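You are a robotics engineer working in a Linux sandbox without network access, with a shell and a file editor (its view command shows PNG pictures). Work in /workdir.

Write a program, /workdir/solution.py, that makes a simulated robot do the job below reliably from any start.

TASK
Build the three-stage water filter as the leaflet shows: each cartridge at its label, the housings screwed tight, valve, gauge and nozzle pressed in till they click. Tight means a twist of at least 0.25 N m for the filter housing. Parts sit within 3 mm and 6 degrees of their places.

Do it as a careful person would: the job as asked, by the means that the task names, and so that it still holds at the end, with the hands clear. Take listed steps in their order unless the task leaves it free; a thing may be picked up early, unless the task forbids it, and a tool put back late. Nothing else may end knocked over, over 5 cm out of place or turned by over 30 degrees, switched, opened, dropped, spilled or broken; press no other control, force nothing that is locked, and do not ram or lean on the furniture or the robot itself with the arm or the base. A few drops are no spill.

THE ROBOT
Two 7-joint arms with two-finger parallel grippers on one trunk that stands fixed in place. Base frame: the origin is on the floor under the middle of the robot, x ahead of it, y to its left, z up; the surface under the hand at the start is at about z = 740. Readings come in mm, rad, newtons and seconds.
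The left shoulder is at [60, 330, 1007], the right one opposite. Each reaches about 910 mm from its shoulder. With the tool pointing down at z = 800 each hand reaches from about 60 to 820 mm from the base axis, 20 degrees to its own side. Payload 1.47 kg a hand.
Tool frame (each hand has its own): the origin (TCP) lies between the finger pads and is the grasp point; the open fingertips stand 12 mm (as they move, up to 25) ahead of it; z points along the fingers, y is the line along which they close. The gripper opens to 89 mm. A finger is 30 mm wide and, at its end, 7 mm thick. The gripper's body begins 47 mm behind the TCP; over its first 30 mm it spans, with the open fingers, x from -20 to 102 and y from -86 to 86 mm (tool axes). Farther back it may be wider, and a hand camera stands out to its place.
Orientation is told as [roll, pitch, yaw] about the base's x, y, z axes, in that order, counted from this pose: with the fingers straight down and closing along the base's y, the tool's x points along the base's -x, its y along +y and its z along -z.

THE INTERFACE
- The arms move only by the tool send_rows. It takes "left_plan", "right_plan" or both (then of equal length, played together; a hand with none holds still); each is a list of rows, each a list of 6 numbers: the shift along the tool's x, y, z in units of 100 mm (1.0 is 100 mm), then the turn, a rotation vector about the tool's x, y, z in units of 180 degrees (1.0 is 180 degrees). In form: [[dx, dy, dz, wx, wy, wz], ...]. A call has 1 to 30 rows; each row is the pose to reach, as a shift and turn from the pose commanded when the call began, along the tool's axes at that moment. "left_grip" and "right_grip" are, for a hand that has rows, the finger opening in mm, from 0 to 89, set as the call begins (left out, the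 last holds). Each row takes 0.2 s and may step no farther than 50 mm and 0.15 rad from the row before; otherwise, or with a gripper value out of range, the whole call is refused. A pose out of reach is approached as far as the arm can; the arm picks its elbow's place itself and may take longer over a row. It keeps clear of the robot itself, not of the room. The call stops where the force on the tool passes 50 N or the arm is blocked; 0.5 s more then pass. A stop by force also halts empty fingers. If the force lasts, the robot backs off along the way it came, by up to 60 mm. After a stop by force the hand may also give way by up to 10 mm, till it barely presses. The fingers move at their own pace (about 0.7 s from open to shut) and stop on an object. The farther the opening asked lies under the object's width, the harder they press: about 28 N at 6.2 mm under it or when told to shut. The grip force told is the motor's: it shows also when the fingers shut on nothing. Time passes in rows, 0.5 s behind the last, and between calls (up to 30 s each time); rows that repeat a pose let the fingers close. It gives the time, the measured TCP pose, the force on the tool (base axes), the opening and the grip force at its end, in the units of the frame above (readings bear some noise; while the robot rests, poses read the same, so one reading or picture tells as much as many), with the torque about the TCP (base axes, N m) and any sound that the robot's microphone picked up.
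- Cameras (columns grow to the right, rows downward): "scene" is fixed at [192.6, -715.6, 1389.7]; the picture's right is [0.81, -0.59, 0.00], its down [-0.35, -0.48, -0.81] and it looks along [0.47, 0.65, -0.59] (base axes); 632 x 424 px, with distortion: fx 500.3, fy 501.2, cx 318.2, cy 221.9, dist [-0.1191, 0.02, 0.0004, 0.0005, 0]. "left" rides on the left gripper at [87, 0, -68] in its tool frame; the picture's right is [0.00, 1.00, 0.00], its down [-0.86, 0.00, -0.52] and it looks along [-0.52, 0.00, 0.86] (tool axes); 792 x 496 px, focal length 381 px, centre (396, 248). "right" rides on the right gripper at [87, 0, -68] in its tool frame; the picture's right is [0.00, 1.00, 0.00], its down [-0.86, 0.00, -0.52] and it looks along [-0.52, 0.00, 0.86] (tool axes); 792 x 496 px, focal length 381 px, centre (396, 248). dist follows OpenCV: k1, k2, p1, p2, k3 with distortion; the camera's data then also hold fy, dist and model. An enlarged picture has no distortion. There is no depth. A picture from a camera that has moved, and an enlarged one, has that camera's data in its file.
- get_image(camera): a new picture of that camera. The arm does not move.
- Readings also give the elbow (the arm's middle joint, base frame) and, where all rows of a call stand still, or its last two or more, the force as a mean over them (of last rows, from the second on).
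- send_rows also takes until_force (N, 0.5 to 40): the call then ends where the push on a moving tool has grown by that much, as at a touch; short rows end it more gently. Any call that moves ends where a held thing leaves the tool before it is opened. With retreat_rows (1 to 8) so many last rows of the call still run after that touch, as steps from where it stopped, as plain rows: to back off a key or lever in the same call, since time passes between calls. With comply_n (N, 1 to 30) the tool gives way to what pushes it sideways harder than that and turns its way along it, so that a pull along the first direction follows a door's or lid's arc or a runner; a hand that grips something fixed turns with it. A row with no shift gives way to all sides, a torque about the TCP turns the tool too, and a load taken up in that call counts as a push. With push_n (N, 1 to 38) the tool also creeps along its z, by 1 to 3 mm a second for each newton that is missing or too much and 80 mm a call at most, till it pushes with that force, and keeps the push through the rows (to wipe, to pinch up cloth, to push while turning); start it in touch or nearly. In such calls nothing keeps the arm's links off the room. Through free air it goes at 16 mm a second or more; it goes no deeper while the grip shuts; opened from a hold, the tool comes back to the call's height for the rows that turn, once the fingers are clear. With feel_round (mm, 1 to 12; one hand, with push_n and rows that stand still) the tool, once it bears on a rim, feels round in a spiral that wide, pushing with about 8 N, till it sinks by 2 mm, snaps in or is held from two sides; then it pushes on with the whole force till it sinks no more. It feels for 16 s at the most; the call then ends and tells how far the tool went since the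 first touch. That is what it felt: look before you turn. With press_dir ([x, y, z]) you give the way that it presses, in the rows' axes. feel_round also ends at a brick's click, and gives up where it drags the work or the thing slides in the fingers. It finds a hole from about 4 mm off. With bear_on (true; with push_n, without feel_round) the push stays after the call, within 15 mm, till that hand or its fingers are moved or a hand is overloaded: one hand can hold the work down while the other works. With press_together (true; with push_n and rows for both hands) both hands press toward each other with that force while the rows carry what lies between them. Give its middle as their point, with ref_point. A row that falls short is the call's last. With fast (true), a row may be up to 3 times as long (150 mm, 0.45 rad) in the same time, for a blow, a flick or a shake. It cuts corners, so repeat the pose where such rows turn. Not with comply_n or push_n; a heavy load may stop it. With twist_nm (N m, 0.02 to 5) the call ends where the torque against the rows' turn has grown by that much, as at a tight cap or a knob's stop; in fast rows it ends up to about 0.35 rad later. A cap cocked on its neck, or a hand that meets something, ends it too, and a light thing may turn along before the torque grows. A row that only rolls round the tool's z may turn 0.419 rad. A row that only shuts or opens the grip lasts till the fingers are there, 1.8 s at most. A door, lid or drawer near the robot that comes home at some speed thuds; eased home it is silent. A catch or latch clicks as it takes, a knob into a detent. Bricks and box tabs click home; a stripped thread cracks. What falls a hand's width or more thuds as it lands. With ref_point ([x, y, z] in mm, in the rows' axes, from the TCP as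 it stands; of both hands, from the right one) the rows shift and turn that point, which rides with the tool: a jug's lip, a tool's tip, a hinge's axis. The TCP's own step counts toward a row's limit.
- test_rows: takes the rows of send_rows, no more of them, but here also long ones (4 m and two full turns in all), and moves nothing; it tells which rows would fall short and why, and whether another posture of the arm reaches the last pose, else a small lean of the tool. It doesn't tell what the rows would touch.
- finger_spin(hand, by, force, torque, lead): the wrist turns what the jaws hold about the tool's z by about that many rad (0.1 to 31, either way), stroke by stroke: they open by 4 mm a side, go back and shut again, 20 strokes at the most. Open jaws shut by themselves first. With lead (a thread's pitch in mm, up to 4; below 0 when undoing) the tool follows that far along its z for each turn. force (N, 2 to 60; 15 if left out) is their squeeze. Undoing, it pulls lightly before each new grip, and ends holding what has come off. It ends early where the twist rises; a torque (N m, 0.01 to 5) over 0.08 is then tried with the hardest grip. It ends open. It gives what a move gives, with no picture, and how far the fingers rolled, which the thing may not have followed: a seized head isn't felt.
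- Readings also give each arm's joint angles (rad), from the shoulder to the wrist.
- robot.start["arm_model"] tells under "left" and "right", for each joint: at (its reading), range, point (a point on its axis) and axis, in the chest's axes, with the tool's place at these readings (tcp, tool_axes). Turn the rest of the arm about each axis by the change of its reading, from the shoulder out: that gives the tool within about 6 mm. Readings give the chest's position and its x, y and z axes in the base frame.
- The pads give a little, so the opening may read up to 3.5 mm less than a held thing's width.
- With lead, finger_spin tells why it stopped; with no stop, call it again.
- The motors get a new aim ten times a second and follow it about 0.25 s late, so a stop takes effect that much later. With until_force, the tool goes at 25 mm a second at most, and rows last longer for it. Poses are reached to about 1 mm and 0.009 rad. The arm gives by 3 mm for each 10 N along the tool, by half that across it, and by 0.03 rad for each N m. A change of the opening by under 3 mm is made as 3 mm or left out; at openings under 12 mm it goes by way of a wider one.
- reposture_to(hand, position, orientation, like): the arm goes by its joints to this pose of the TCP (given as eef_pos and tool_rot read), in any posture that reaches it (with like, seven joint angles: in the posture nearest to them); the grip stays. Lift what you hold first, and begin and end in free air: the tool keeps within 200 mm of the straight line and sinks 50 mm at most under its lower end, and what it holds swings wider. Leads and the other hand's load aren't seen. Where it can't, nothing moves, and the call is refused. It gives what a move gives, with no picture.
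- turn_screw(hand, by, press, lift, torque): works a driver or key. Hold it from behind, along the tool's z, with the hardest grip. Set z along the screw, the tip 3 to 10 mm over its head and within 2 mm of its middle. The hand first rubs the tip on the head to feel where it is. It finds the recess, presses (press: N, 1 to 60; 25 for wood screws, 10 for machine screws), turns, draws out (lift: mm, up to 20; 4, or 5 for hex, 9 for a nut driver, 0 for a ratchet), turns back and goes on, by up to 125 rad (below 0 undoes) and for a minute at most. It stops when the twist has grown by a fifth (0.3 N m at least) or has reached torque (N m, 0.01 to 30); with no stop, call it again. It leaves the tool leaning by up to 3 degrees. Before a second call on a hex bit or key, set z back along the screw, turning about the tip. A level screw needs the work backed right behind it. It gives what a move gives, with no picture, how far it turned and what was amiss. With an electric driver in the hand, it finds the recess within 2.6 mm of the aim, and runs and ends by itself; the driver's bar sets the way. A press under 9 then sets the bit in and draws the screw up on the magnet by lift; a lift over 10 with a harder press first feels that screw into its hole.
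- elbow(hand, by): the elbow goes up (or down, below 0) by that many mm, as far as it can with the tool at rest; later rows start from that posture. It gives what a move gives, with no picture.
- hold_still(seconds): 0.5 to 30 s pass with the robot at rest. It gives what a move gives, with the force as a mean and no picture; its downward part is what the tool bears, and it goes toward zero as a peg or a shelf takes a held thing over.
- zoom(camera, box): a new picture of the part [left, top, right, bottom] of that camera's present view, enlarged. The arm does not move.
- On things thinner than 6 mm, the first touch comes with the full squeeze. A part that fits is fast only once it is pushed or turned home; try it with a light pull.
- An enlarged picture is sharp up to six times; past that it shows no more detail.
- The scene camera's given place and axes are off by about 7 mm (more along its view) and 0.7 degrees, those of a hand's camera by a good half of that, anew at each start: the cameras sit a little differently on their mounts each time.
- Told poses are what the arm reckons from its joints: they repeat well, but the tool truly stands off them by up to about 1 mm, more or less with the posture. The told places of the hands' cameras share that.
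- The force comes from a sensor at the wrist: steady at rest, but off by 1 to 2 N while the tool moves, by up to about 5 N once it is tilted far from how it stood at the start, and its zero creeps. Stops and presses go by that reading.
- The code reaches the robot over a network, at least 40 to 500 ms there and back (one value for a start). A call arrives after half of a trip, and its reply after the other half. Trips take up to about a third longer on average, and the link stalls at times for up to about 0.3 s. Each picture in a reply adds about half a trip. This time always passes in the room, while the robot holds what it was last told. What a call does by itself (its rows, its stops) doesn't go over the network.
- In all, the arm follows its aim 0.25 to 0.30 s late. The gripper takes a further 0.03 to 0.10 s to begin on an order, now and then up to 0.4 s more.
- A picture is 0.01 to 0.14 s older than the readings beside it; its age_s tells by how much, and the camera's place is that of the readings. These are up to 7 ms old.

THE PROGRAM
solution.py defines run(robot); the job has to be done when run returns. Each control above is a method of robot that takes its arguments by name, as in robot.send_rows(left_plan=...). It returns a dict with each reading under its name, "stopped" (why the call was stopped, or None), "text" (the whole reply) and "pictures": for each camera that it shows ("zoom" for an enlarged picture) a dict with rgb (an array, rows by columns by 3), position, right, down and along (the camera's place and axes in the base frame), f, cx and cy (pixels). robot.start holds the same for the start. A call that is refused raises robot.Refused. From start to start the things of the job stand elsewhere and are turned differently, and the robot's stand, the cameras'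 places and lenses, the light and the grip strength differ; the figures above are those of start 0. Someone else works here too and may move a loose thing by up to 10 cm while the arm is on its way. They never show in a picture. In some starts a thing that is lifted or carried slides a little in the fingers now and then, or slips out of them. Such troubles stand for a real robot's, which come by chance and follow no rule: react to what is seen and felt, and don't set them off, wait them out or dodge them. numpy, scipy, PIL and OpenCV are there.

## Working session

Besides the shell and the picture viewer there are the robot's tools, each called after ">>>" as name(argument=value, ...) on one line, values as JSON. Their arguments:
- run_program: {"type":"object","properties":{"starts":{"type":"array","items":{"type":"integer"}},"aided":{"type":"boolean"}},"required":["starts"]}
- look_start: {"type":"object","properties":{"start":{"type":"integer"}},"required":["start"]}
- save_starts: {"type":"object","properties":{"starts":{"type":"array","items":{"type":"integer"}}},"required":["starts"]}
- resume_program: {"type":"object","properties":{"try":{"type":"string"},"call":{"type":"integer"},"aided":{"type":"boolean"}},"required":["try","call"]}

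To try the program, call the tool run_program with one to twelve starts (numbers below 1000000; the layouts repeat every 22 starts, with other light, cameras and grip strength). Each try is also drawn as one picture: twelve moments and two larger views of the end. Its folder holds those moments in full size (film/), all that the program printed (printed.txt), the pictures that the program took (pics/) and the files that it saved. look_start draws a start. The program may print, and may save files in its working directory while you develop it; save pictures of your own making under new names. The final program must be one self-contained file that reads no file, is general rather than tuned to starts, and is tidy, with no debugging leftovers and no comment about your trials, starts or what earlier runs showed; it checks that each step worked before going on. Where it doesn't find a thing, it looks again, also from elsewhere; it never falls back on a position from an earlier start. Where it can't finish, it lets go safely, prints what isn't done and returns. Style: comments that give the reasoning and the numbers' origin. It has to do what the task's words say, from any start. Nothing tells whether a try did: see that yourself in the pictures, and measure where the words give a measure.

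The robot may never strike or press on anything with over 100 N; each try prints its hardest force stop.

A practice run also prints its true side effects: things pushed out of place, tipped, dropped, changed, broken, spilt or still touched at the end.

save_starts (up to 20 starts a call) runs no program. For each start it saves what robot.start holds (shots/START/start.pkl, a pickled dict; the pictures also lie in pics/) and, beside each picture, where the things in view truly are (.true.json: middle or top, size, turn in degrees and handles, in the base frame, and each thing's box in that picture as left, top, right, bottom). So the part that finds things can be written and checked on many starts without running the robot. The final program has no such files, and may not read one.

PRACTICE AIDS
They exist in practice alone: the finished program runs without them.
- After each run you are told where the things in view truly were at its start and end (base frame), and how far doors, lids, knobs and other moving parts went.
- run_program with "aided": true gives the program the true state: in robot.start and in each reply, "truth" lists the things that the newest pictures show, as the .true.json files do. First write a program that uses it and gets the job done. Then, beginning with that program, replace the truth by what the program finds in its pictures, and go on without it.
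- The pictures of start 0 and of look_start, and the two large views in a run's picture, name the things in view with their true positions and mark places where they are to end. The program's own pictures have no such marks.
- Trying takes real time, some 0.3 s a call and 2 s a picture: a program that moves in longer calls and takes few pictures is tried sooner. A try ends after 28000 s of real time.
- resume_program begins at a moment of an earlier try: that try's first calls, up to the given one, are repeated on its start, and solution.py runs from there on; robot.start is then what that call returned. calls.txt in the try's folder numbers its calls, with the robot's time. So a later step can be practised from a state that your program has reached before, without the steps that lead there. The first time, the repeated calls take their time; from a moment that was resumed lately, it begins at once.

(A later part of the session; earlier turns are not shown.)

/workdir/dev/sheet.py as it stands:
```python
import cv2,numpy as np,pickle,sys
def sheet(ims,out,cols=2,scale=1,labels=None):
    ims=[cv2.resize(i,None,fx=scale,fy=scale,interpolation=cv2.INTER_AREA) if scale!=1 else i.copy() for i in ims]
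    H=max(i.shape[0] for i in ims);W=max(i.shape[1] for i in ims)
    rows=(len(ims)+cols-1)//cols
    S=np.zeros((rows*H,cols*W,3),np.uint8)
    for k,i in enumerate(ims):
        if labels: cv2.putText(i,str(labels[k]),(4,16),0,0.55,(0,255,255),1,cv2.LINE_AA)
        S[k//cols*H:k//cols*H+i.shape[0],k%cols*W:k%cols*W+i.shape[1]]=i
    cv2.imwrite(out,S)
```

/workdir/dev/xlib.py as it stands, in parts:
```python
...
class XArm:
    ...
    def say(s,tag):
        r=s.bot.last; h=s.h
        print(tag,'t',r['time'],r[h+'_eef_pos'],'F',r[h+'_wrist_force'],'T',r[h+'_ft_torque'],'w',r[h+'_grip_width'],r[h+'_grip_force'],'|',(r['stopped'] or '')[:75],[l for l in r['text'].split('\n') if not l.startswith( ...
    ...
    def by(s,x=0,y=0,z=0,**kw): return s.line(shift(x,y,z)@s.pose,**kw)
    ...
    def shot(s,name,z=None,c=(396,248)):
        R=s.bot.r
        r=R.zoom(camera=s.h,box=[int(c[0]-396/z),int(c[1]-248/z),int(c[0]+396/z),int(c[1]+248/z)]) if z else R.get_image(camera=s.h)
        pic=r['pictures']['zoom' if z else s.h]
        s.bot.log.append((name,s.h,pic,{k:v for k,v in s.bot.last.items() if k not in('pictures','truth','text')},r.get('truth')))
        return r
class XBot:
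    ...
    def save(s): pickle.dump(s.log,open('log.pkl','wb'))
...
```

```bash
cd /workdir && ls -la . src dev && cat src/p1_geom.py src/p3_kin.py
```

```text
.:
total 56
drwxr-xr-x  9 agent agent  4096 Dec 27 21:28 .
drwxr-xr-x 22 root  root   4096 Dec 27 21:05 ..
drwxr-xr-x  2 agent agent  4096 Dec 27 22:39 dev
drwxr-xr-x  2 agent agent  4096 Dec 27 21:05 pics
drwxr-xr-x 30 agent agent  4096 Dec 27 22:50 runs
drwxr-xr-x 24 agent agent  4096 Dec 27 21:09 shots
-rw-r--r--  1 agent agent 16856 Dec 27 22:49 solution.py
drwxr-xr-x  2 agent agent  4096 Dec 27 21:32 src
drwxr-xr-x  3 agent agent  4096 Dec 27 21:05 start0
drwxr-xr-x  2 agent agent  4096 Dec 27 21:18 v

dev:
total 68
drwxr-xr-x 2 agent agent 4096 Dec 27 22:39 .
drwxr-xr-x 9 agent agent 4096 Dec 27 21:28 ..
-rw-r--r-- 1 agent agent 4723 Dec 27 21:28 ba.py
-rw-r--r-- 1 agent agent 3061 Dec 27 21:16 e1.py
-rw-r--r-- 1 agent agent 2688 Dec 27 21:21 e2.py
-rw-r--r-- 1 agent agent 2846 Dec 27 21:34 e3.py
-rw-r--r-- 1 agent agent 1986 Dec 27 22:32 e4.py
-rw-r--r-- 1 agent agent 1473 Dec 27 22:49 e5.py
-rw-r--r-- 1 agent agent 1646 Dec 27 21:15 kin0.py
-rw-r--r-- 1 agent agent 1178 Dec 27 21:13 lib0.py
-rw-r--r-- 1 agent agent  907 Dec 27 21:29 p0.pkl
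-rw-r--r-- 1 agent agent 1027 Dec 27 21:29 p1.pkl
-rw-r--r-- 1 agent agent 2250 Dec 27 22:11 ringlib.py
-rw-r--r-- 1 agent agent  554 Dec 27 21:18 sheet.py
-rw-r--r-- 1 agent agent  454 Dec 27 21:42 show.py
-rw-r--r-- 1 agent agent 2701 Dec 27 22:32 xlib.py

src:
total 28
drwxr-xr-x 2 agent agent 4096 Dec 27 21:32 .
drwxr-xr-x 9 agent agent 4096 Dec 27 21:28 ..
-rw-r--r-- 1 agent agent 8321 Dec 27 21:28 p1_geom.py
-rw-r--r-- 1 agent agent 4760 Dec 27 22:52 p3_kin.py
import itertools
import math

import cv2
import numpy as np
from scipy.spatial.transform import Rotation

# ---------------------------------------------------------------------------
# Poses. A pose is a 4 x 4 matrix; lengths are in mm, angles in rad.
# ---------------------------------------------------------------------------

UP = np.array([0.0, 0.0, 1.0])
rad = math.radians


def pose(rotation=None, position=(0, 0, 0)):
    result = np.eye(4)
    if rotation is not None:
        result[:3, :3] = rotation
    result[:3, 3] = position
    return result


def shift(x=0.0, y=0.0, z=0.0):
    return pose(None, (x, y, z))


def turn(x=0.0, y=0.0, z=0.0):
    """The pose that turns by the rotation vector (x, y, z)."""
    return pose(Rotation.from_rotvec((x, y, z)).as_matrix())


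def inverse(p):
    return pose(p[:3, :3].T, -p[:3, :3].T @ p[:3, 3])


def apply(p, points):
    return np.asarray(points) @ p[:3, :3].T + p[:3, 3]


def unit(v):
    return v / np.maximum(np.linalg.norm(v, axis=-1, keepdims=True), 1e-9)


def rotation_vector(p):
    return Rotation.from_matrix(p[:3, :3]).as_rotvec()


def wrap(angle):
    return (angle + math.pi) % (2 * math.pi) - math.pi


def yaw_of(p):
    return math.atan2(p[1, 0], p[0, 0])


def tilt_of(p):
    """How far the z axis of a pose leans from the vertical."""
    return math.acos(np.clip(p[2, 2], -1, 1))


def along(origin, z_axis):
    """Some pose whose z axis is the given one."""
    z = unit(np.asarray(z_axis, float))
    x = unit(np.cross((0, 1, 0) if abs(z[1]) < 0.9 else (1, 0, 0), z))
    return pose(np.column_stack([x, np.cross(z, x), z]), origin)


# ---------------------------------------------------------------------------
# Solids. Each can tell its edges as seen from a point, which lines of sight it
# blocks, and how far points are from it. The same models thus serve for finding
# things in pictures and for keeping the arms off them.
# ---------------------------------------------------------------------------

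SKIN = 0.2  # solids shrink by this for sight tests, or they would hide their own edges


def slab(start, direction, low, high):
    """The stretch of start + t * direction that lies between low and high."""
    direction = np.where(np.abs(direction) < 1e-9, 1e-9, direction)
    a, b = (low - start) / direction, (high - start) / direction
    return np.minimum(a, b), np.maximum(a, b)


def line_points(a, b, step):
    count = max(1, int(np.linalg.norm(b - a) / step))
    share = (np.arange(count)[:, None] + 0.5) / count
    return a + share * (b - a), np.tile(unit(b - a), (count, 1))


class Rod:
    """A cylinder or cone from a to b, maybe with a bore."""

    def __init__(self, a, b, radius, end_radius=None, bore=0.0, colour=None, clear=False):
        a, b = (np.array((0, 0, e) if np.isscalar(e) else e, float) for e in (a, b))
        self.frame = along(a, b - a)
        self.back = inverse(self.frame)
        self.length = np.linalg.norm(b - a)
        self.radii = (radius, radius if end_radius is None else end_radius)
        self.bore, self.colour, self.clear = bore, colour, clear
        self.middle = (a + b) / 2

    def edges(self, eye, step):
        eye = apply(self.back, eye)
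        pieces = []
        for z, outer in zip((0, self.length), self.radii):
            for r in (outer, self.bore) if self.bore else (outer,):
                angles = np.linspace(0, 2 * math.pi, max(8, int(2 * math.pi * r / step)), False)
                c, s = np.cos(angles), np.sin(angles)
                pieces.append((np.column_stack([r * c, r * s, z + 0 * c]),
                               np.column_stack([-s, c, 0 * c])))
        # The two flanks lie where the lines of sight just touch the mantle.
        r0, r1 = self.radii
        touch = (r0 + (r1 - r0) * eye[2] / self.length) / max(math.hypot(*eye[:2]), 1e-6)
        if abs(touch) < 1:
            for side in (-1, 1):
                angle = math.atan2(eye[1], eye[0]) + side * math.acos(touch)
                out = np.array([math.cos(angle), math.sin(angle), 0])
                pieces.append(line_points(r0 * out, r1 * out + self.length * UP, step))
        points, tangents = (np.vstack(p) for p in zip(*pieces))
        return apply(self.frame, points), tangents @ self.frame[:3, :3].T

    def skin(self, step):
        """Points spread over the mantle and both ends."""
        outer = max(self.radii)
        rings = [(np.interp(z, (0, self.length), self.radii), z) for z in spread(0, self.length, step)]
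        rings += [(r, z) for r in spread(self.bore, outer, step) for z in (0, self.length)]
        return apply(self.frame, [(r * math.cos(a), r * math.sin(a), z) for r, z in rings
                                  for a in spread(0, 2 * math.pi, step / r)])

    def hides(self, points, eye):
        start = apply(self.back, points)
        ray = apply(self.back, eye) - start
        a = np.maximum((ray[:, :2] ** 2).sum(1), 1e-9)
        nearest = -(start[:, :2] * ray[:, :2]).sum(1) / a
        miss = (start[:, :2] ** 2).sum(1) - a * nearest ** 2

        def within(radius):
            half = np.sqrt(np.maximum(radius ** 2 - miss, 0) / a)
            return nearest - half, nearest + half

        enter, leave = slab(start[:, 2], ray[:, 2], SKIN, self.length - SKIN)
        first, last = within(min(self.radii) - SKIN)
        enter, leave = np.maximum(np.maximum(enter, first), 0), np.minimum(np.minimum(leave, last), 1)
        hidden = enter < leave
        if self.bore:
            first, last = within(self.bore + SKIN)
            hidden &= (enter < first) | (leave > last)
        return hidden

    def distance(self, points):
        local = apply(self.back, points)
        radial = np.hypot(local[..., 0], local[..., 1]) - max(self.radii)
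        axial = np.abs(local[..., 2] - self.length / 2) - self.length / 2
        return (np.hypot(np.maximum(radial, 0), np.maximum(axial, 0))
                + np.minimum(np.maximum(radial, axial), 0))


class Block:
    """A box between two corners, given in the axes of `frame`."""

    def __init__(self, low, high, colour=None, frame=np.eye(4)):
        low, high = np.array(low, float), np.array(high, float)
        self.frame = frame @ shift(*(low + high) / 2)
        self.back = inverse(self.frame)
        self.half = np.abs(high - low) / 2
        self.colour, self.clear = colour, False
        self.middle = self.frame[:3, 3]

    def edges(self, eye, step):
        pieces = []
        for axis, sign_a, sign_b in itertools.product(range(3), (-1, 1), (-1, 1)):
            if self.half[axis] > 1:
                pieces.append(line_points(*(np.roll((end, sign_a, sign_b), axis) * self.half
                                            for end in (-1, 1)), step))
        points, tangents = (np.vstack(p) for p in zip(*pieces))
        return apply(self.frame, points), tangents @ self.frame[:3, :3].T

    def skin(self, step):
        points = []
        for axis in range(3):
            lines = [(-h, h) if i == axis else spread(-h, h, step) for i, h in enumerate(self.half)]
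            points += itertools.product(*lines)
        return apply(self.frame, points)

    def hides(self, points, eye):
        start = apply(self.back, points)
        enter, leave = slab(start, apply(self.back, eye) - start, SKIN - self.half, self.half - SKIN)
        return (np.maximum(enter.max(1), 0) < np.minimum(leave.min(1), 1)) & (self.half.min() > SKIN)

    def distance(self, points):
        excess = np.abs(apply(self.back, points)) - self.half
        return np.linalg.norm(np.maximum(excess, 0), axis=-1) + np.minimum(excess.max(-1), 0)


def spread(low, high, step):
    """The middles of equal cells, about `step` wide, between low and high."""
    count = max(1, round((high - low) / step))
    return low + (np.arange(count) + 0.5) * (high - low) / count


def hidden_by(solids, points, eye):
    hidden = np.zeros(len(points), bool)
    for solid in solids:
        if not solid.clear:
            hidden |= solid.hides(points, eye)
    return hidden


def visible_edges(solids, eye, step):
    """Points on the edges that are seen from `eye`, and their directions."""
    points, tangents = (np.vstack(p) for p in zip(*(s.edges(eye, step) for s in solids)))
    seen = ~hidden_by(solids, points, eye)
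    return points[seen], tangents[seen]

# ---------------------------------------------------------------------------
# The arms: kinematics, and the commands of the robot in base-frame poses.
# ---------------------------------------------------------------------------

TOOL_DOWN = np.diag([-1.0, 1.0, -1.0])  # the tool's axes where roll, pitch and yaw read zero
JOINT_RESERVE = 0.1    # plans stay this far from the joints' ends, to leave room for corrections
LEAST_EASE = 0.1       # reached with the elbow some 10 mm short of its full stretch
WRIST_BEND = (-1.2, 2.3)  # joint 6: beyond these the hand folds onto the forearm
WILLING = np.array([1, 1, 0.3, 1, 0.6, 1, 1])  # joint 3 swings the elbow aside, so it is spared


def axis_turns(axis, angles):
    """Rotation matrices about one axis, by Rodrigues' formula."""
    k = np.cross(np.eye(3), axis)
    return np.eye(3) + np.sin(angles)[:, None, None] * k + (1 - np.cos(angles))[:, None, None] * (k @ k)


class Chain:
    """The kinematics of one arm, for many postures at once."""

    def __init__(self, model, chest):
        self.zero, self.limits = np.array(model["at"]), np.array(model["range"])
        self.points = apply(chest, model["point"])
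        self.axes = unit(np.array(model["axis"]) @ chest[:3, :3].T)
        self.tool = chest @ pose(Rotation.from_matrix(np.array(model["tool_axes"]).T).as_matrix(), model["tcp"])
        self.shoulder = self.points[0]

    def forward(self, joints):
        """The tool's poses, and a point on and the direction of each joint's axis."""
        joints = np.atleast_2d(joints)
        frames = np.tile(np.eye(4), (len(joints), 1, 1))
        points, axes = [], []
        for i, (point, axis) in enumerate(zip(self.points, self.axes)):
            points.append(frames[:, :3, :3] @ point + frames[:, :3, 3])
            axes.append(frames[:, :3, :3] @ axis)
            frames[:, :3, :3] = frames[:, :3, :3] @ axis_turns(axis, joints[:, i] - self.zero[i])
            frames[:, :3, 3] = points[-1] - frames[:, :3, :3] @ point
        return frames @ self.tool, np.stack(points, 1), np.stack(axes, 1)

    def slopes(self, joints):
        """The tool's poses and how each joint moves it; 300 mm weigh as much as one radian."""
        tools, points, axes = self.forward(joints)
        return tools, np.concatenate([np.cross(axes, tools[:, None, :3, 3] - points) / 300, axes], 2)

    def solve(self, targets, seeds=None):
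        """Postures for tool poses, and which of them are fit for use."""
        targets = np.reshape(targets, (-1, 4, 4))
        joints = self.first_guess(targets) if seeds is None else np.array(np.broadcast_to(seeds, (len(targets), 7)))
        busy = np.arange(len(targets))
        for _ in range(30):
            tools, slopes = self.slopes(joints[busy])
            error = np.hstack([(targets[busy, :3, 3] - tools[:, :3, 3]) / 300, Rotation.from_matrix(
                targets[busy, :3, :3] @ tools[:, :3, :3].transpose(0, 2, 1)).as_rotvec()])
            far = np.linalg.norm(error, axis=1) > 1e-3
            busy = busy[far]
            if not len(busy):
                break
            slopes = slopes[far] * WILLING[:, None]
            step = WILLING * np.linalg.solve(slopes @ slopes.transpose(0, 2, 1) + 1e-3 * np.eye(7),
                                             slopes @ error[far, :, None])[..., 0]
            joints[busy] += step / np.maximum(1, np.abs(step).max(1, keepdims=True) / 0.4)
            joints[busy, 3] = np.maximum(joints[busy, 3], 0.4)
        if seeds is None:
            joints[:, 6] = wrap(joints[:, 6])
        good = ((joints > self.limits[:, 0] + JOINT_RESERVE) & (joints < self.limits[:, 1] - JOINT_RESERVE)).all(1)
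        good &= (joints[:, 5] > WRIST_BEND[0]) & (joints[:, 5] < WRIST_BEND[1])
        good &= self.ease(joints) > LEAST_EASE
        good[busy] = False
        return joints, good

    def first_guess(self, targets):
        """The elbow straight above the line from shoulder to wrist, far from the table."""
        wrist = targets[:, :3, 3] - 250 * targets[:, :3, 2] - self.shoulder
        joints = np.tile([0, 0.3, 0, 1.5, 0, 1.2, 0], (len(targets), 1)).astype(float)
        joints[:, 0] = np.arctan2(wrist[:, 1], wrist[:, 0]) * self.axes[0, 2]
        # The last joint only rolls the tool, so it is set at once and not searched for.
        tools, _, axes = self.forward(joints)
        joints[:, 6] = np.arctan2((np.cross(tools[:, :3, 0], targets[:, :3, 0]) * axes[:, 6]).sum(1),
                                  (tools[:, :3, 0] * targets[:, :3, 0]).sum(1))
        return joints

    def ease(self, joints):
        """How readily the tool moves in its hardest direction: zero in a singular posture."""
        return np.linalg.svd(self.slopes(joints)[1], compute_uv=False)[:, -1]
```

```bash
cd /workdir && cat dev/xlib.py dev/e5.py dev/show.py
```

```text
import pickle
class XArm:
    def __init__(s,bot,h):
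        s.bot,s.h=bot,h; st=bot.r.start
        s.chain=Chain(bot.model[h],pose(None,st['chest position']))
    @property
    def pose(s): r=s.bot.last; return pose(Rotation.from_euler('xyz',r[s.h+'_tool_rot']).as_matrix()@TOOL_DOWN,r[s.h+'_eef_pos'])
    @property
    def q(s): return np.array(s.bot.last[s.h+'_joint angles'])
    def say(s,tag):
        r=s.bot.last; h=s.h
        print(tag,'t',r['time'],r[h+'_eef_pos'],'F',r[h+'_wrist_force'],'T',r[h+'_ft_torque'],'w',r[h+'_grip_width'],r[h+'_grip_force'],'|',(r['stopped'] or '')[:75],[l for l in r['text'].split('\n') if not l.startswith(('left_','right_','chest','time','left joints','right joints','stopped'))] or '')
    def rows(s,T,grip=None,**kw):
        b=inverse(s.pose); a={s.h+'_plan':[[float(x) for x in np.r_[(b@t)[:3,3]/100,rotation_vector(b@t)/math.pi]] for t in T]}
        if grip is not None: a[s.h+'_grip']=float(grip)
        s.bot.last=s.bot.r.send_rows(**a,**kw); return s.bot.last
    def line(s,T,step=35,hold=0,**kw):
        P=s.pose; d=inverse(P)@T; w=rotation_vector(d); n=min(30-hold,max(1,math.ceil(max(np.linalg.norm(d[:3,3])/step,np.linalg.norm(w)/0.12))))
        return s.rows([P@shift(*d[:3,3]*i/n)@turn(*w*i/n) for i in range(1,n+1)]+[T]*hold,**kw)
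    def by(s,x=0,y=0,z=0,**kw): return s.line(shift(x,y,z)@s.pose,**kw)
    def grip(s,w): return s.rows([s.pose],grip=w)
    def rep(s,T):
        q,ok=s.chain.solve(T); assert ok[0],q
        s.bot.last=s.bot.r.reposture_to(hand=s.h,position=[float(x) for x in T[:3,3]],orientation=[float(x) for x in Rotation.from_matrix(T[:3,:3]@TOOL_DOWN).as_euler('xyz')],like=[float(x) for x in q[0]])
    def shot(s,name,z=None,c=(396,248)):
        R=s.bot.r
        r=R.zoom(camera=s.h,box=[int(c[0]-396/z),int(c[1]-248/z),int(c[0]+396/z),int(c[1]+248/z)]) if z else R.get_image(camera=s.h)
        pic=r['pictures']['zoom' if z else s.h]
        s.bot.log.append((name,s.h,pic,{k:v for k,v in s.bot.last.items() if k not in('pictures','truth','text')},r.get('truth')))
        return r
class XBot:
    def __init__(s,r):
        s.r=r; s.last=r.start; s.log=[]; s.model=r.start.get('arm_model') or pickle.load(open('/workdir/shots/0/start.pkl','rb'))['arm_model']
        s.L=XArm(s,'left'); s.R=XArm(s,'right')
    def truth(s,name,r=None):
        print('  TRUTH',[(t['name'],t['centre'],t['yaw'],t['tilt']) for t in (r or s.last).get('truth',[]) if name in t['name']])
    def save(s): pickle.dump(s.log,open('log.pkl','wb'))
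def down(x,y,z,yaw=180,tilt=0):
    """camera toward yaw-180; tilt>0 puts the camera on the upper side"""
    return shift(x,y,z)@turn(z=rad(yaw))@pose(TOOL_DOWN)@turn(y=rad(tilt))
def tipof(w): return 12+math.sqrt(55**2-(35.5-(89-w)/2)**2)-42
def run(robot):
    b=XBot(robot); R=b.R; L=b.L
    def tr(A,name,tag,z=None):
        r=A.shot(tag,z,(396,300)); T=[(t['centre'],t['yaw'],t['tilt']) for t in r['truth'] if name in t['name']]; print('   ',T); return T[0] if T else None
    try:
        L.rep(down(300,450,1100))
        zdir=np.array([math.cos(rad(174)),math.sin(rad(174)),0]); O=pose(np.column_stack([np.cross(UP,zdir),UP,zdir]),np.array([894.5,-244.8,749.5])-33*zdir)
        G=down(894.5,-244.8,749.5,174,50)@shift(10,0,5.3-tipof(19))
        R.rep(shift(z=90)@G@shift(z=-30)); R.grip(40); R.line(shift(z=25)@G); tr(R,'nozzle','pre'); R.line(G,step=6,until_force=8); R.grip(0); R.say('grip')
        R.by(z=90); tr(R,'nozzle','lifted'); H=inverse(G)@O
        opts=[]
        for psi in range(0,360,15):
            T=shift(640,-198,786)@turn(z=rad(psi))@inverse(H); q,ok=R.chain.solve([T,shift(z=100)@T])
            if ok.all(): opts.append((psi,T,q[0])); print(psi,T[:3,2].round(2),q[0].round(2))
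        psi,T,q=min(opts,key=lambda o:abs(o[2][4])+abs(o[2][5]-1.2)-2*o[1][1,2])
        R.rep(shift(z=100)@T); R.line(shift(z=12)@T); c,yaw,tilt=tr(R,'nozzle','hover')
        ax=np.array(c[:2])-10.2*np.array([math.cos(rad(yaw)),math.sin(rad(yaw))]); print('axis',ax,psi)
        R.by(640-ax[0],-198-ax[1],0); tr(R,'nozzle','hover2',2)
        R.by(z=-28,step=2,until_force=4); R.say('down'); tr(R,'nozzle','down',2)
    finally: b.save()
import sys,glob; sys.path.insert(0,'/workdir/dev')
from sheet import *
d=sorted(glob.glob('/workdir/runs/*'))[-1]
print(d); print(open(d+'/printed.txt').read())
L=pickle.load(open(d+'/log.pkl','rb'))[int(sys.argv[2]) if len(sys.argv)>2 else 0:]
sheet([np.ascontiguousarray(l[2]['rgb'][...,::-1]) for l in L],'/workdir/v/a.png',cols=int(sys.argv[3]) if len(sys.argv)>3 else 3,scale=float(sys.argv[1]) if len(sys.argv)>1 else .66,labels=[l[0] for l in L])
```

```bash
cd /workdir && cat src/p1_geom.py src/p3_kin.py dev/xlib.py dev/e5.py > solution.py && ls runs
```

```text
003_start3
004_start0
005_start0
006_start0
007_start0
008_start0
009_start0
010_start0
011_start0
012_start0
013_start0
014_start0
014_start22
014_start44
015_start0
015_start22
016_start0
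017_start0
018_start44
019_start0
020_start0
020_start44
021_start0
021_start66
022_start0
022_start66
023_start44
024_start44
```

>>> resume_program(try="023_start44", call=221, aided=true)

```text
start 44: the program ran to its end; ended at 424 s after 16 calls; force stops 0; side effects: trio nozzle is still touched; picture: runs/025_start44/film.png
truly, at the start (base frame, mm): seal ring middle [507.0, -322.0, 760.0], turned -82.0 degrees; core tube middle [540.0, -414.0, 790.0], turned -103.0 degrees; sediment cartridge middle [763.0, 261.0, 776.0], turned -169.0 degrees; seal ring middle [596.0, -309.0, 760.0], turned -82.0 degrees; core tube middle [588.0, -425.0, 790.0], turned -103.0 degrees; carbon cartridge middle [810.0, 196.0, 776.0], turned -28.0 degrees; seal ring middle [685.0, -296.0, 760.0], turned -82.0 degrees; core tube middle [637.0, -436.0, 790.0], turned -103.0 degrees; resin cartridge middle [635.0, 271.0, 776.0], turned -55.0 degrees; filter housing middle [549.0, 388.0, 767.0], turned 31.0 degrees; filter housing middle [526.0, 243.0, 787.0], turned -114.0 degrees; filter housing middle [735.0, 376.0, 767.0], turned 156.0 degrees; inlet valve middle [786.0, 50.0, 748.0], turned 143.0 degrees; pressure gauge middle [884.0, -150.0, 762.0], turned -117.0 degrees; outlet nozzle middle [886.0, -254.0, 747.0], turned -96.0 degrees; seal holder middle [596.0, -309.0, 750.0], turned -82.0 degrees
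truly, at the end (base frame, mm): seal ring middle [640.0, -117.0, 772.0], turned -95.0 degrees; core tube middle [540.0, -414.0, 790.0], turned -103.0 degrees; sediment cartridge middle [763.0, 261.0, 776.0], turned -169.0 degrees; seal ring middle [598.0, -312.0, 761.0], turned -84.0 degrees; core tube middle [588.0, -425.0, 790.0], turned -103.0 degrees; carbon cartridge middle [810.0, 196.0, 776.0], turned -28.0 degrees; seal ring middle [640.0, 58.0, 772.0], turned -79.0 degrees; core tube middle [637.0, -436.0, 790.0], turned -103.0 degrees; resin cartridge middle [635.0, 271.0, 776.0], turned -55.0 degrees; filter housing middle [549.0, 388.0, 767.0], turned 31.0 degrees; filter housing middle [640.0, -118.0, 821.0], turned 58.0 degrees; filter housing middle [735.0, 376.0, 767.0], turned 156.0 degrees; inlet valve middle [786.0, 50.0, 748.0], turned 143.0 degrees; pressure gauge middle [884.0, -150.0, 762.0], turned -117.0 degrees; outlet nozzle middle [629.0, -199.0, 822.0], turned -177.0 degrees; seal holder middle [599.0, -314.0, 750.0], turned -83.0 degrees
    [([886.0, -254.0, 747.0], -96.0, 90)]
grip t 409.7 [886.7, -244.3, 771.4] F [0.4, 0.1, 1.7] T [-0.04, -0.06, -0.09] w 18.4 28.2 |  
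    [([885.0, -254.0, 836.0], -95.0, 90)]
0 [ 0.   -0.64 -0.77] [ 0.52  0.86 -0.06  1.26 -0.57  1.41 -0.89]
15 [ 0.17 -0.62 -0.77] [ 0.54  0.7  -0.07  1.54 -0.69  1.18 -0.98]
30 [ 0.32 -0.56 -0.77] [ 0.54  0.58 -0.08  1.77 -0.84  0.95 -1.06]
45 [ 0.45 -0.45 -0.77] [ 0.51  0.47 -0.1   1.95 -1.02  0.73 -1.14]
60 [ 0.56 -0.32 -0.77] [ 0.46  0.4  -0.12  2.08 -1.23  0.5  -1.19]
75 [ 0.62 -0.17 -0.77] [ 0.41  0.37 -0.17  2.13 -1.49  0.27 -1.21]
135 [ 0.45  0.45 -0.77] [0.03 0.38 0.15 2.12 1.41 0.34 1.21]
150 [ 0.32  0.56 -0.77] [-0.03  0.42  0.11  2.05  1.16  0.57  1.18]
165 [ 0.17  0.62 -0.77] [-0.08  0.5   0.09  1.9   0.96  0.79  1.12]
180 [ 0.    0.64 -0.77] [-0.1   0.61  0.08  1.71  0.79  1.02  1.04]
195 [-0.17  0.62 -0.77] [-0.09  0.74  0.07  1.47  0.66  1.25  0.96]
210 [-0.32  0.56 -0.77] [-0.06  0.91  0.06  1.17  0.54  1.49  0.86]
    [([630.0, -195.0, 840.0], -177.0, 1)]
axis [ 640.18602125 -194.46617325] 195
    [([630.0, -199.0, 841.0], -177.0, 1)]
down t 422.8 [645.2, -221.3, 821.7] F [-0.5, -0.1, 0.3] T [-0.07, -0.1, -0.04] w 18.4 28.2 | stopped in row 12 (right hand): the force on the tool changed by as much as 
    [([629.0, -199.0, 822.0], -177.0, 0)]
```

```bash
cd /workdir && python3 dev/show.py 0.66 0 3 | tail -1
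```

```text
(no output)
```

View /workdir/v/a.png

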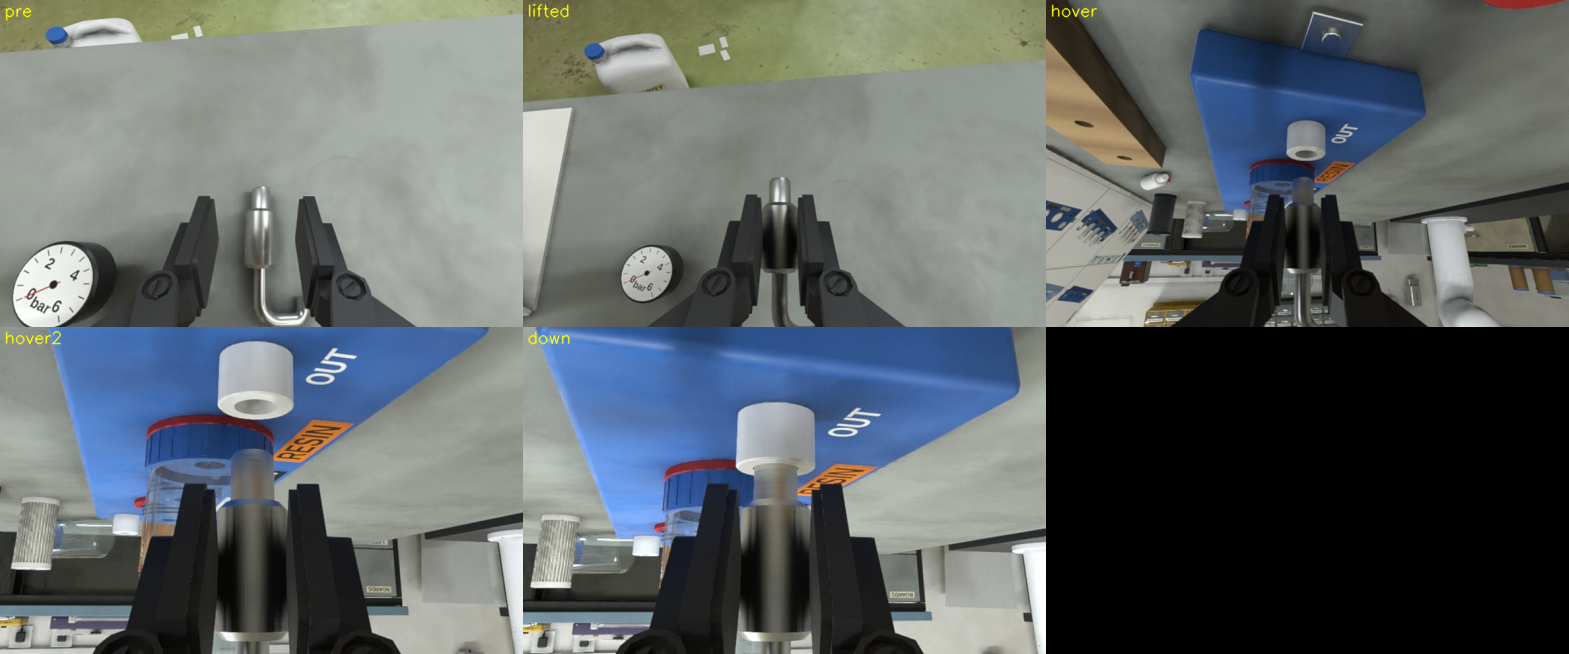

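```bash
cd /workdir && tail -5 runs/025_start44/calls.txt | cut -c1-200; cat > dev/e6.py <<'EOF'
def run(robot):
    b=XBot(robot); R=b.R; L=b.L
    def tr(A,name,tag,z=None):
        r=A.shot(tag,z,(396,300)); T=[(t['centre'],t['yaw'],t['tilt']) for t in r['truth'] if name in t['name']]; print('   ',T); return T[0] if T else None
    try:
        for i in range(9):
            R.by(z=-1.5,step=1.5,hold=2,until_force=35); R.say('down'); tr(R,'nozzle','down',2)
            if R.bot.last['right_wrist_force'][2]>30: break
    finally: b.save()
EOF
cat src/p1_geom.py src/p3_kin.py dev/xlib.py dev/e6.py > solution.py
```

```text
233 417.5 s get_image
234 418.8 s send_rows
235 419.2 s zoom
236 422.8 s send_rows
237 423.2 s zoom
```

>>> resume_program(try="025_start44", call=236, aided=true)

```text
start 44: the program ran to its end; ended at 443 s after 18 calls; force stops 0; side effects: trio nozzle is still touched; picture: runs/026_start44/film.png
truly, at the start (base frame, mm): seal ring middle [507.0, -322.0, 760.0], turned -82.0 degrees; core tube middle [540.0, -414.0, 790.0], turned -103.0 degrees; sediment cartridge middle [763.0, 261.0, 776.0], turned -169.0 degrees; seal ring middle [596.0, -309.0, 760.0], turned -82.0 degrees; core tube middle [588.0, -425.0, 790.0], turned -103.0 degrees; carbon cartridge middle [810.0, 196.0, 776.0], turned -28.0 degrees; seal ring middle [685.0, -296.0, 760.0], turned -82.0 degrees; core tube middle [637.0, -436.0, 790.0], turned -103.0 degrees; resin cartridge middle [635.0, 271.0, 776.0], turned -55.0 degrees; filter housing middle [549.0, 388.0, 767.0], turned 31.0 degrees; filter housing middle [526.0, 243.0, 787.0], turned -114.0 degrees; filter housing middle [735.0, 376.0, 767.0], turned 156.0 degrees; inlet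 valve middle [786.0, 50.0, 748.0], turned 143.0 degrees; pressure gauge middle [884.0, -150.0, 762.0], turned -117.0 degrees; outlet nozzle middle [886.0, -254.0, 747.0], turned -96.0 degrees; seal holder middle [596.0, -309.0, 750.0], turned -82.0 degrees
truly, at the end (base frame, mm): seal ring middle [640.0, -117.0, 772.0], turned -95.0 degrees; core tube middle [540.0, -414.0, 790.0], turned -103.0 degrees; sediment cartridge middle [763.0, 261.0, 776.0], turned -169.0 degrees; seal ring middle [598.0, -312.0, 761.0], turned -84.0 degrees; core tube middle [588.0, -425.0, 790.0], turned -103.0 degrees; carbon cartridge middle [810.0, 196.0, 776.0], turned -28.0 degrees; seal ring middle [640.0, 58.0, 772.0], turned -79.0 degrees; core tube middle [637.0, -436.0, 790.0], turned -103.0 degrees; resin cartridge middle [635.0, 271.0, 776.0], turned -55.0 degrees; filter housing middle [549.0, 388.0, 767.0], turned 31.0 degrees; filter housing middle [640.0, -118.0, 821.0], turned 58.0 degrees; filter housing middle [735.0, 376.0, 767.0], turned 156.0 degrees; inlet valve middle [786.0, 50.0, 748.0], turned 143.0 degrees; pressure gauge middle [884.0, -150.0, 762.0], turned -117.0 degrees; outlet nozzle middle [631.0, -199.0, 818.0], turned -177.0 degrees; seal holder middle [599.0, -314.0, 750.0], turned -83.0 degrees
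down t 424.5 [645.5, -221.0, 821.6] F [-2.8, -1.7, 2.6] T [-0.09, 0.0, 0.04] w 18.4 28.2 |  
    [([630.0, -199.0, 822.0], -177.0, 0)]
down t 426.7 [645.6, -221.0, 821.6] F [-3.7, -1.9, 4.3] T [-0.08, 0.05, 0.07] w 18.4 27.9 |  
    [([630.0, -199.0, 822.0], -177.0, 0)]
down t 429.1 [645.7, -221.0, 820.8] F [-3.4, -1.2, 6.2] T [-0.01, 0.05, 0.07] w 18.4 28.1 |  
    [([630.0, -199.0, 822.0], -177.0, 0)]
down t 431.1 [645.5, -221.0, 818.7] F [-3.0, -1.2, 5.0] T [0.0, 0.04, 0.06] w 18.4 27.7 |  
    [([630.0, -199.0, 819.0], -177.0, 0)]
down t 433.3 [645.5, -221.1, 818.2] F [-3.4, -1.3, 5.9] T [0.04, 0.09, 0.08] w 18.4 28.0 |  
    [([630.0, -199.0, 819.0], -177.0, 0)]
down t 435.5 [645.6, -221.1, 818.0] F [-4.1, -1.4, 7.6] T [0.03, 0.12, 0.1] w 18.4 28.2 |  
    [([630.0, -199.0, 819.0], -177.0, 0)]
down t 437.6 [645.7, -221.1, 817.5] F [-4.8, -1.6, 9.0] T [0.08, 0.12, 0.1] w 18.4 27.6 |  
    [([630.0, -199.0, 818.0], -177.0, 0)]
down t 439.8 [645.9, -221.1, 816.9] F [-5.4, -1.9, 10.9] T [0.11, 0.16, 0.12] w 18.4 28.0 |  
    [([630.0, -199.0, 818.0], -177.0, 1)]
down t 441.9 [646.2, -221.1, 816.4] F [-6.4, -2.4, 12.6] T [0.16, 0.17, 0.12] w 18.4 27.3 |  
    [([631.0, -199.0, 818.0], -177.0, 1)]
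```

```bash
cd /workdir && cat > dev/e6.py <<'EOF'
def run(robot):
    b=XBot(robot); R=b.R; L=b.L
    def tr(A,name,tag,z=None):
        r=A.shot(tag,z,(396,300)); T=[(t['centre'],t['yaw'],t['tilt']) for t in r['truth'] if name in t['name']]; print('   ',T); return T[0] if T else None
    try:
        for i in range(9):
            R.by(z=-2.5,step=1.5,hold=2,until_force=35); R.say('down'); tr(R,'nozzle','down',2)
            if R.bot.last['right_wrist_force'][2]>35: break
    finally: b.save()
EOF
cat src/p1_geom.py src/p3_kin.py dev/xlib.py dev/e6.py > solution.py; tail -2 runs/026_start44/calls.txt
```

```text
253 441.9 s send_rows
254 442.3 s zoom
```

>>> resume_program(try="026_start44", call=253, aided=true)

```text
start 44: the program ran to its end; ended at 463 s after 18 calls; force stops 0; side effects: trio nozzle is still touched; picture: runs/027_start44/film.png
truly, at the start (base frame, mm): seal ring middle [507.0, -322.0, 760.0], turned -82.0 degrees; core tube middle [540.0, -414.0, 790.0], turned -103.0 degrees; sediment cartridge middle [763.0, 261.0, 776.0], turned -169.0 degrees; seal ring middle [596.0, -309.0, 760.0], turned -82.0 degrees; core tube middle [588.0, -425.0, 790.0], turned -103.0 degrees; carbon cartridge middle [810.0, 196.0, 776.0], turned -28.0 degrees; seal ring middle [685.0, -296.0, 760.0], turned -82.0 degrees; core tube middle [637.0, -436.0, 790.0], turned -103.0 degrees; resin cartridge middle [635.0, 271.0, 776.0], turned -55.0 degrees; filter housing middle [549.0, 388.0, 767.0], turned 31.0 degrees; filter housing middle [526.0, 243.0, 787.0], turned -114.0 degrees; filter housing middle [735.0, 376.0, 767.0], turned 156.0 degrees; inlet valve middle [786.0, 50.0, 748.0], turned 143.0 degrees; pressure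 gauge middle [884.0, -150.0, 762.0], turned -117.0 degrees; outlet nozzle middle [886.0, -254.0, 747.0], turned -96.0 degrees; seal holder middle [596.0, -309.0, 750.0], turned -82.0 degrees
truly, at the end (base frame, mm): seal ring middle [640.0, -117.0, 772.0], turned -95.0 degrees; core tube middle [540.0, -414.0, 790.0], turned -103.0 degrees; sediment cartridge middle [763.0, 261.0, 776.0], turned -169.0 degrees; seal ring middle [598.0, -312.0, 761.0], turned -84.0 degrees; core tube middle [588.0, -425.0, 790.0], turned -103.0 degrees; carbon cartridge middle [810.0, 196.0, 776.0], turned -28.0 degrees; seal ring middle [640.0, 58.0, 772.0], turned -79.0 degrees; core tube middle [637.0, -436.0, 790.0], turned -103.0 degrees; resin cartridge middle [635.0, 271.0, 776.0], turned -55.0 degrees; filter housing middle [549.0, 388.0, 767.0], turned 31.0 degrees; filter housing middle [640.0, -118.0, 821.0], turned 58.0 degrees; filter housing middle [735.0, 376.0, 767.0], turned 156.0 degrees; inlet valve middle [786.0, 50.0, 748.0], turned 143.0 degrees; pressure gauge middle [884.0, -150.0, 762.0], turned -117.0 degrees; outlet nozzle middle [630.0, -199.0, 813.0], turned -177.0 degrees; seal holder middle [599.0, -314.0, 750.0], turned -83.0 degrees
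down t 443.6 [646.9, -221.2, 815.5] F [-7.5, -2.9, 15.5] T [0.26, 0.28, 0.17] w 18.7 27.3 |  
    [([631.0, -198.0, 817.0], -177.0, 2)]
down t 446.0 [646.9, -221.2, 812.4] F [-6.5, -1.6, 13.6] T [0.21, 0.16, 0.13] w 18.7 27.8 |  ['heard: snap']
    [([631.0, -198.0, 814.0], -177.0, 2)]
down t 448.4 [646.8, -221.1, 811.5] F [-8.0, -2.2, 16.6] T [0.28, 0.17, 0.13] w 18.7 28.2 |  
    [([631.0, -198.0, 813.0], -177.0, 2)]
down t 450.7 [646.9, -221.1, 811.3] F [-10.3, -2.8, 21.6] T [0.38, 0.23, 0.21] w 18.7 27.6 |  
    [([631.0, -198.0, 813.0], -177.0, 2)]
down t 453.1 [646.8, -221.0, 809.2] F [-11.5, -3.9, 22.1] T [0.38, 0.31, 0.29] w 18.7 28.1 |  
    [([631.0, -198.0, 813.0], -177.0, 2)]
down t 455.5 [646.5, -221.0, 807.2] F [-11.9, -3.7, 22.3] T [0.36, 0.3, 0.29] w 18.4 28.0 |  
    [([631.0, -198.0, 813.0], -177.0, 2)]
down t 457.8 [646.4, -221.1, 804.1] F [-12.2, -3.8, 22.3] T [0.36, 0.29, 0.3] w 18.4 28.2 |  
    [([631.0, -198.0, 813.0], -177.0, 1)]
down t 460.2 [646.0, -221.2, 802.2] F [-13.0, -4.1, 23.5] T [0.33, 0.33, 0.28] w 18.4 27.7 |  
    [([630.0, -198.0, 813.0], -177.0, 1)]
down t 462.6 [646.0, -221.2, 802.1] F [-14.3, -4.7, 27.9] T [0.41, 0.41, 0.34] w 18.4 27.9 |  
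    [([630.0, -199.0, 813.0], -177.0, 1)]
```

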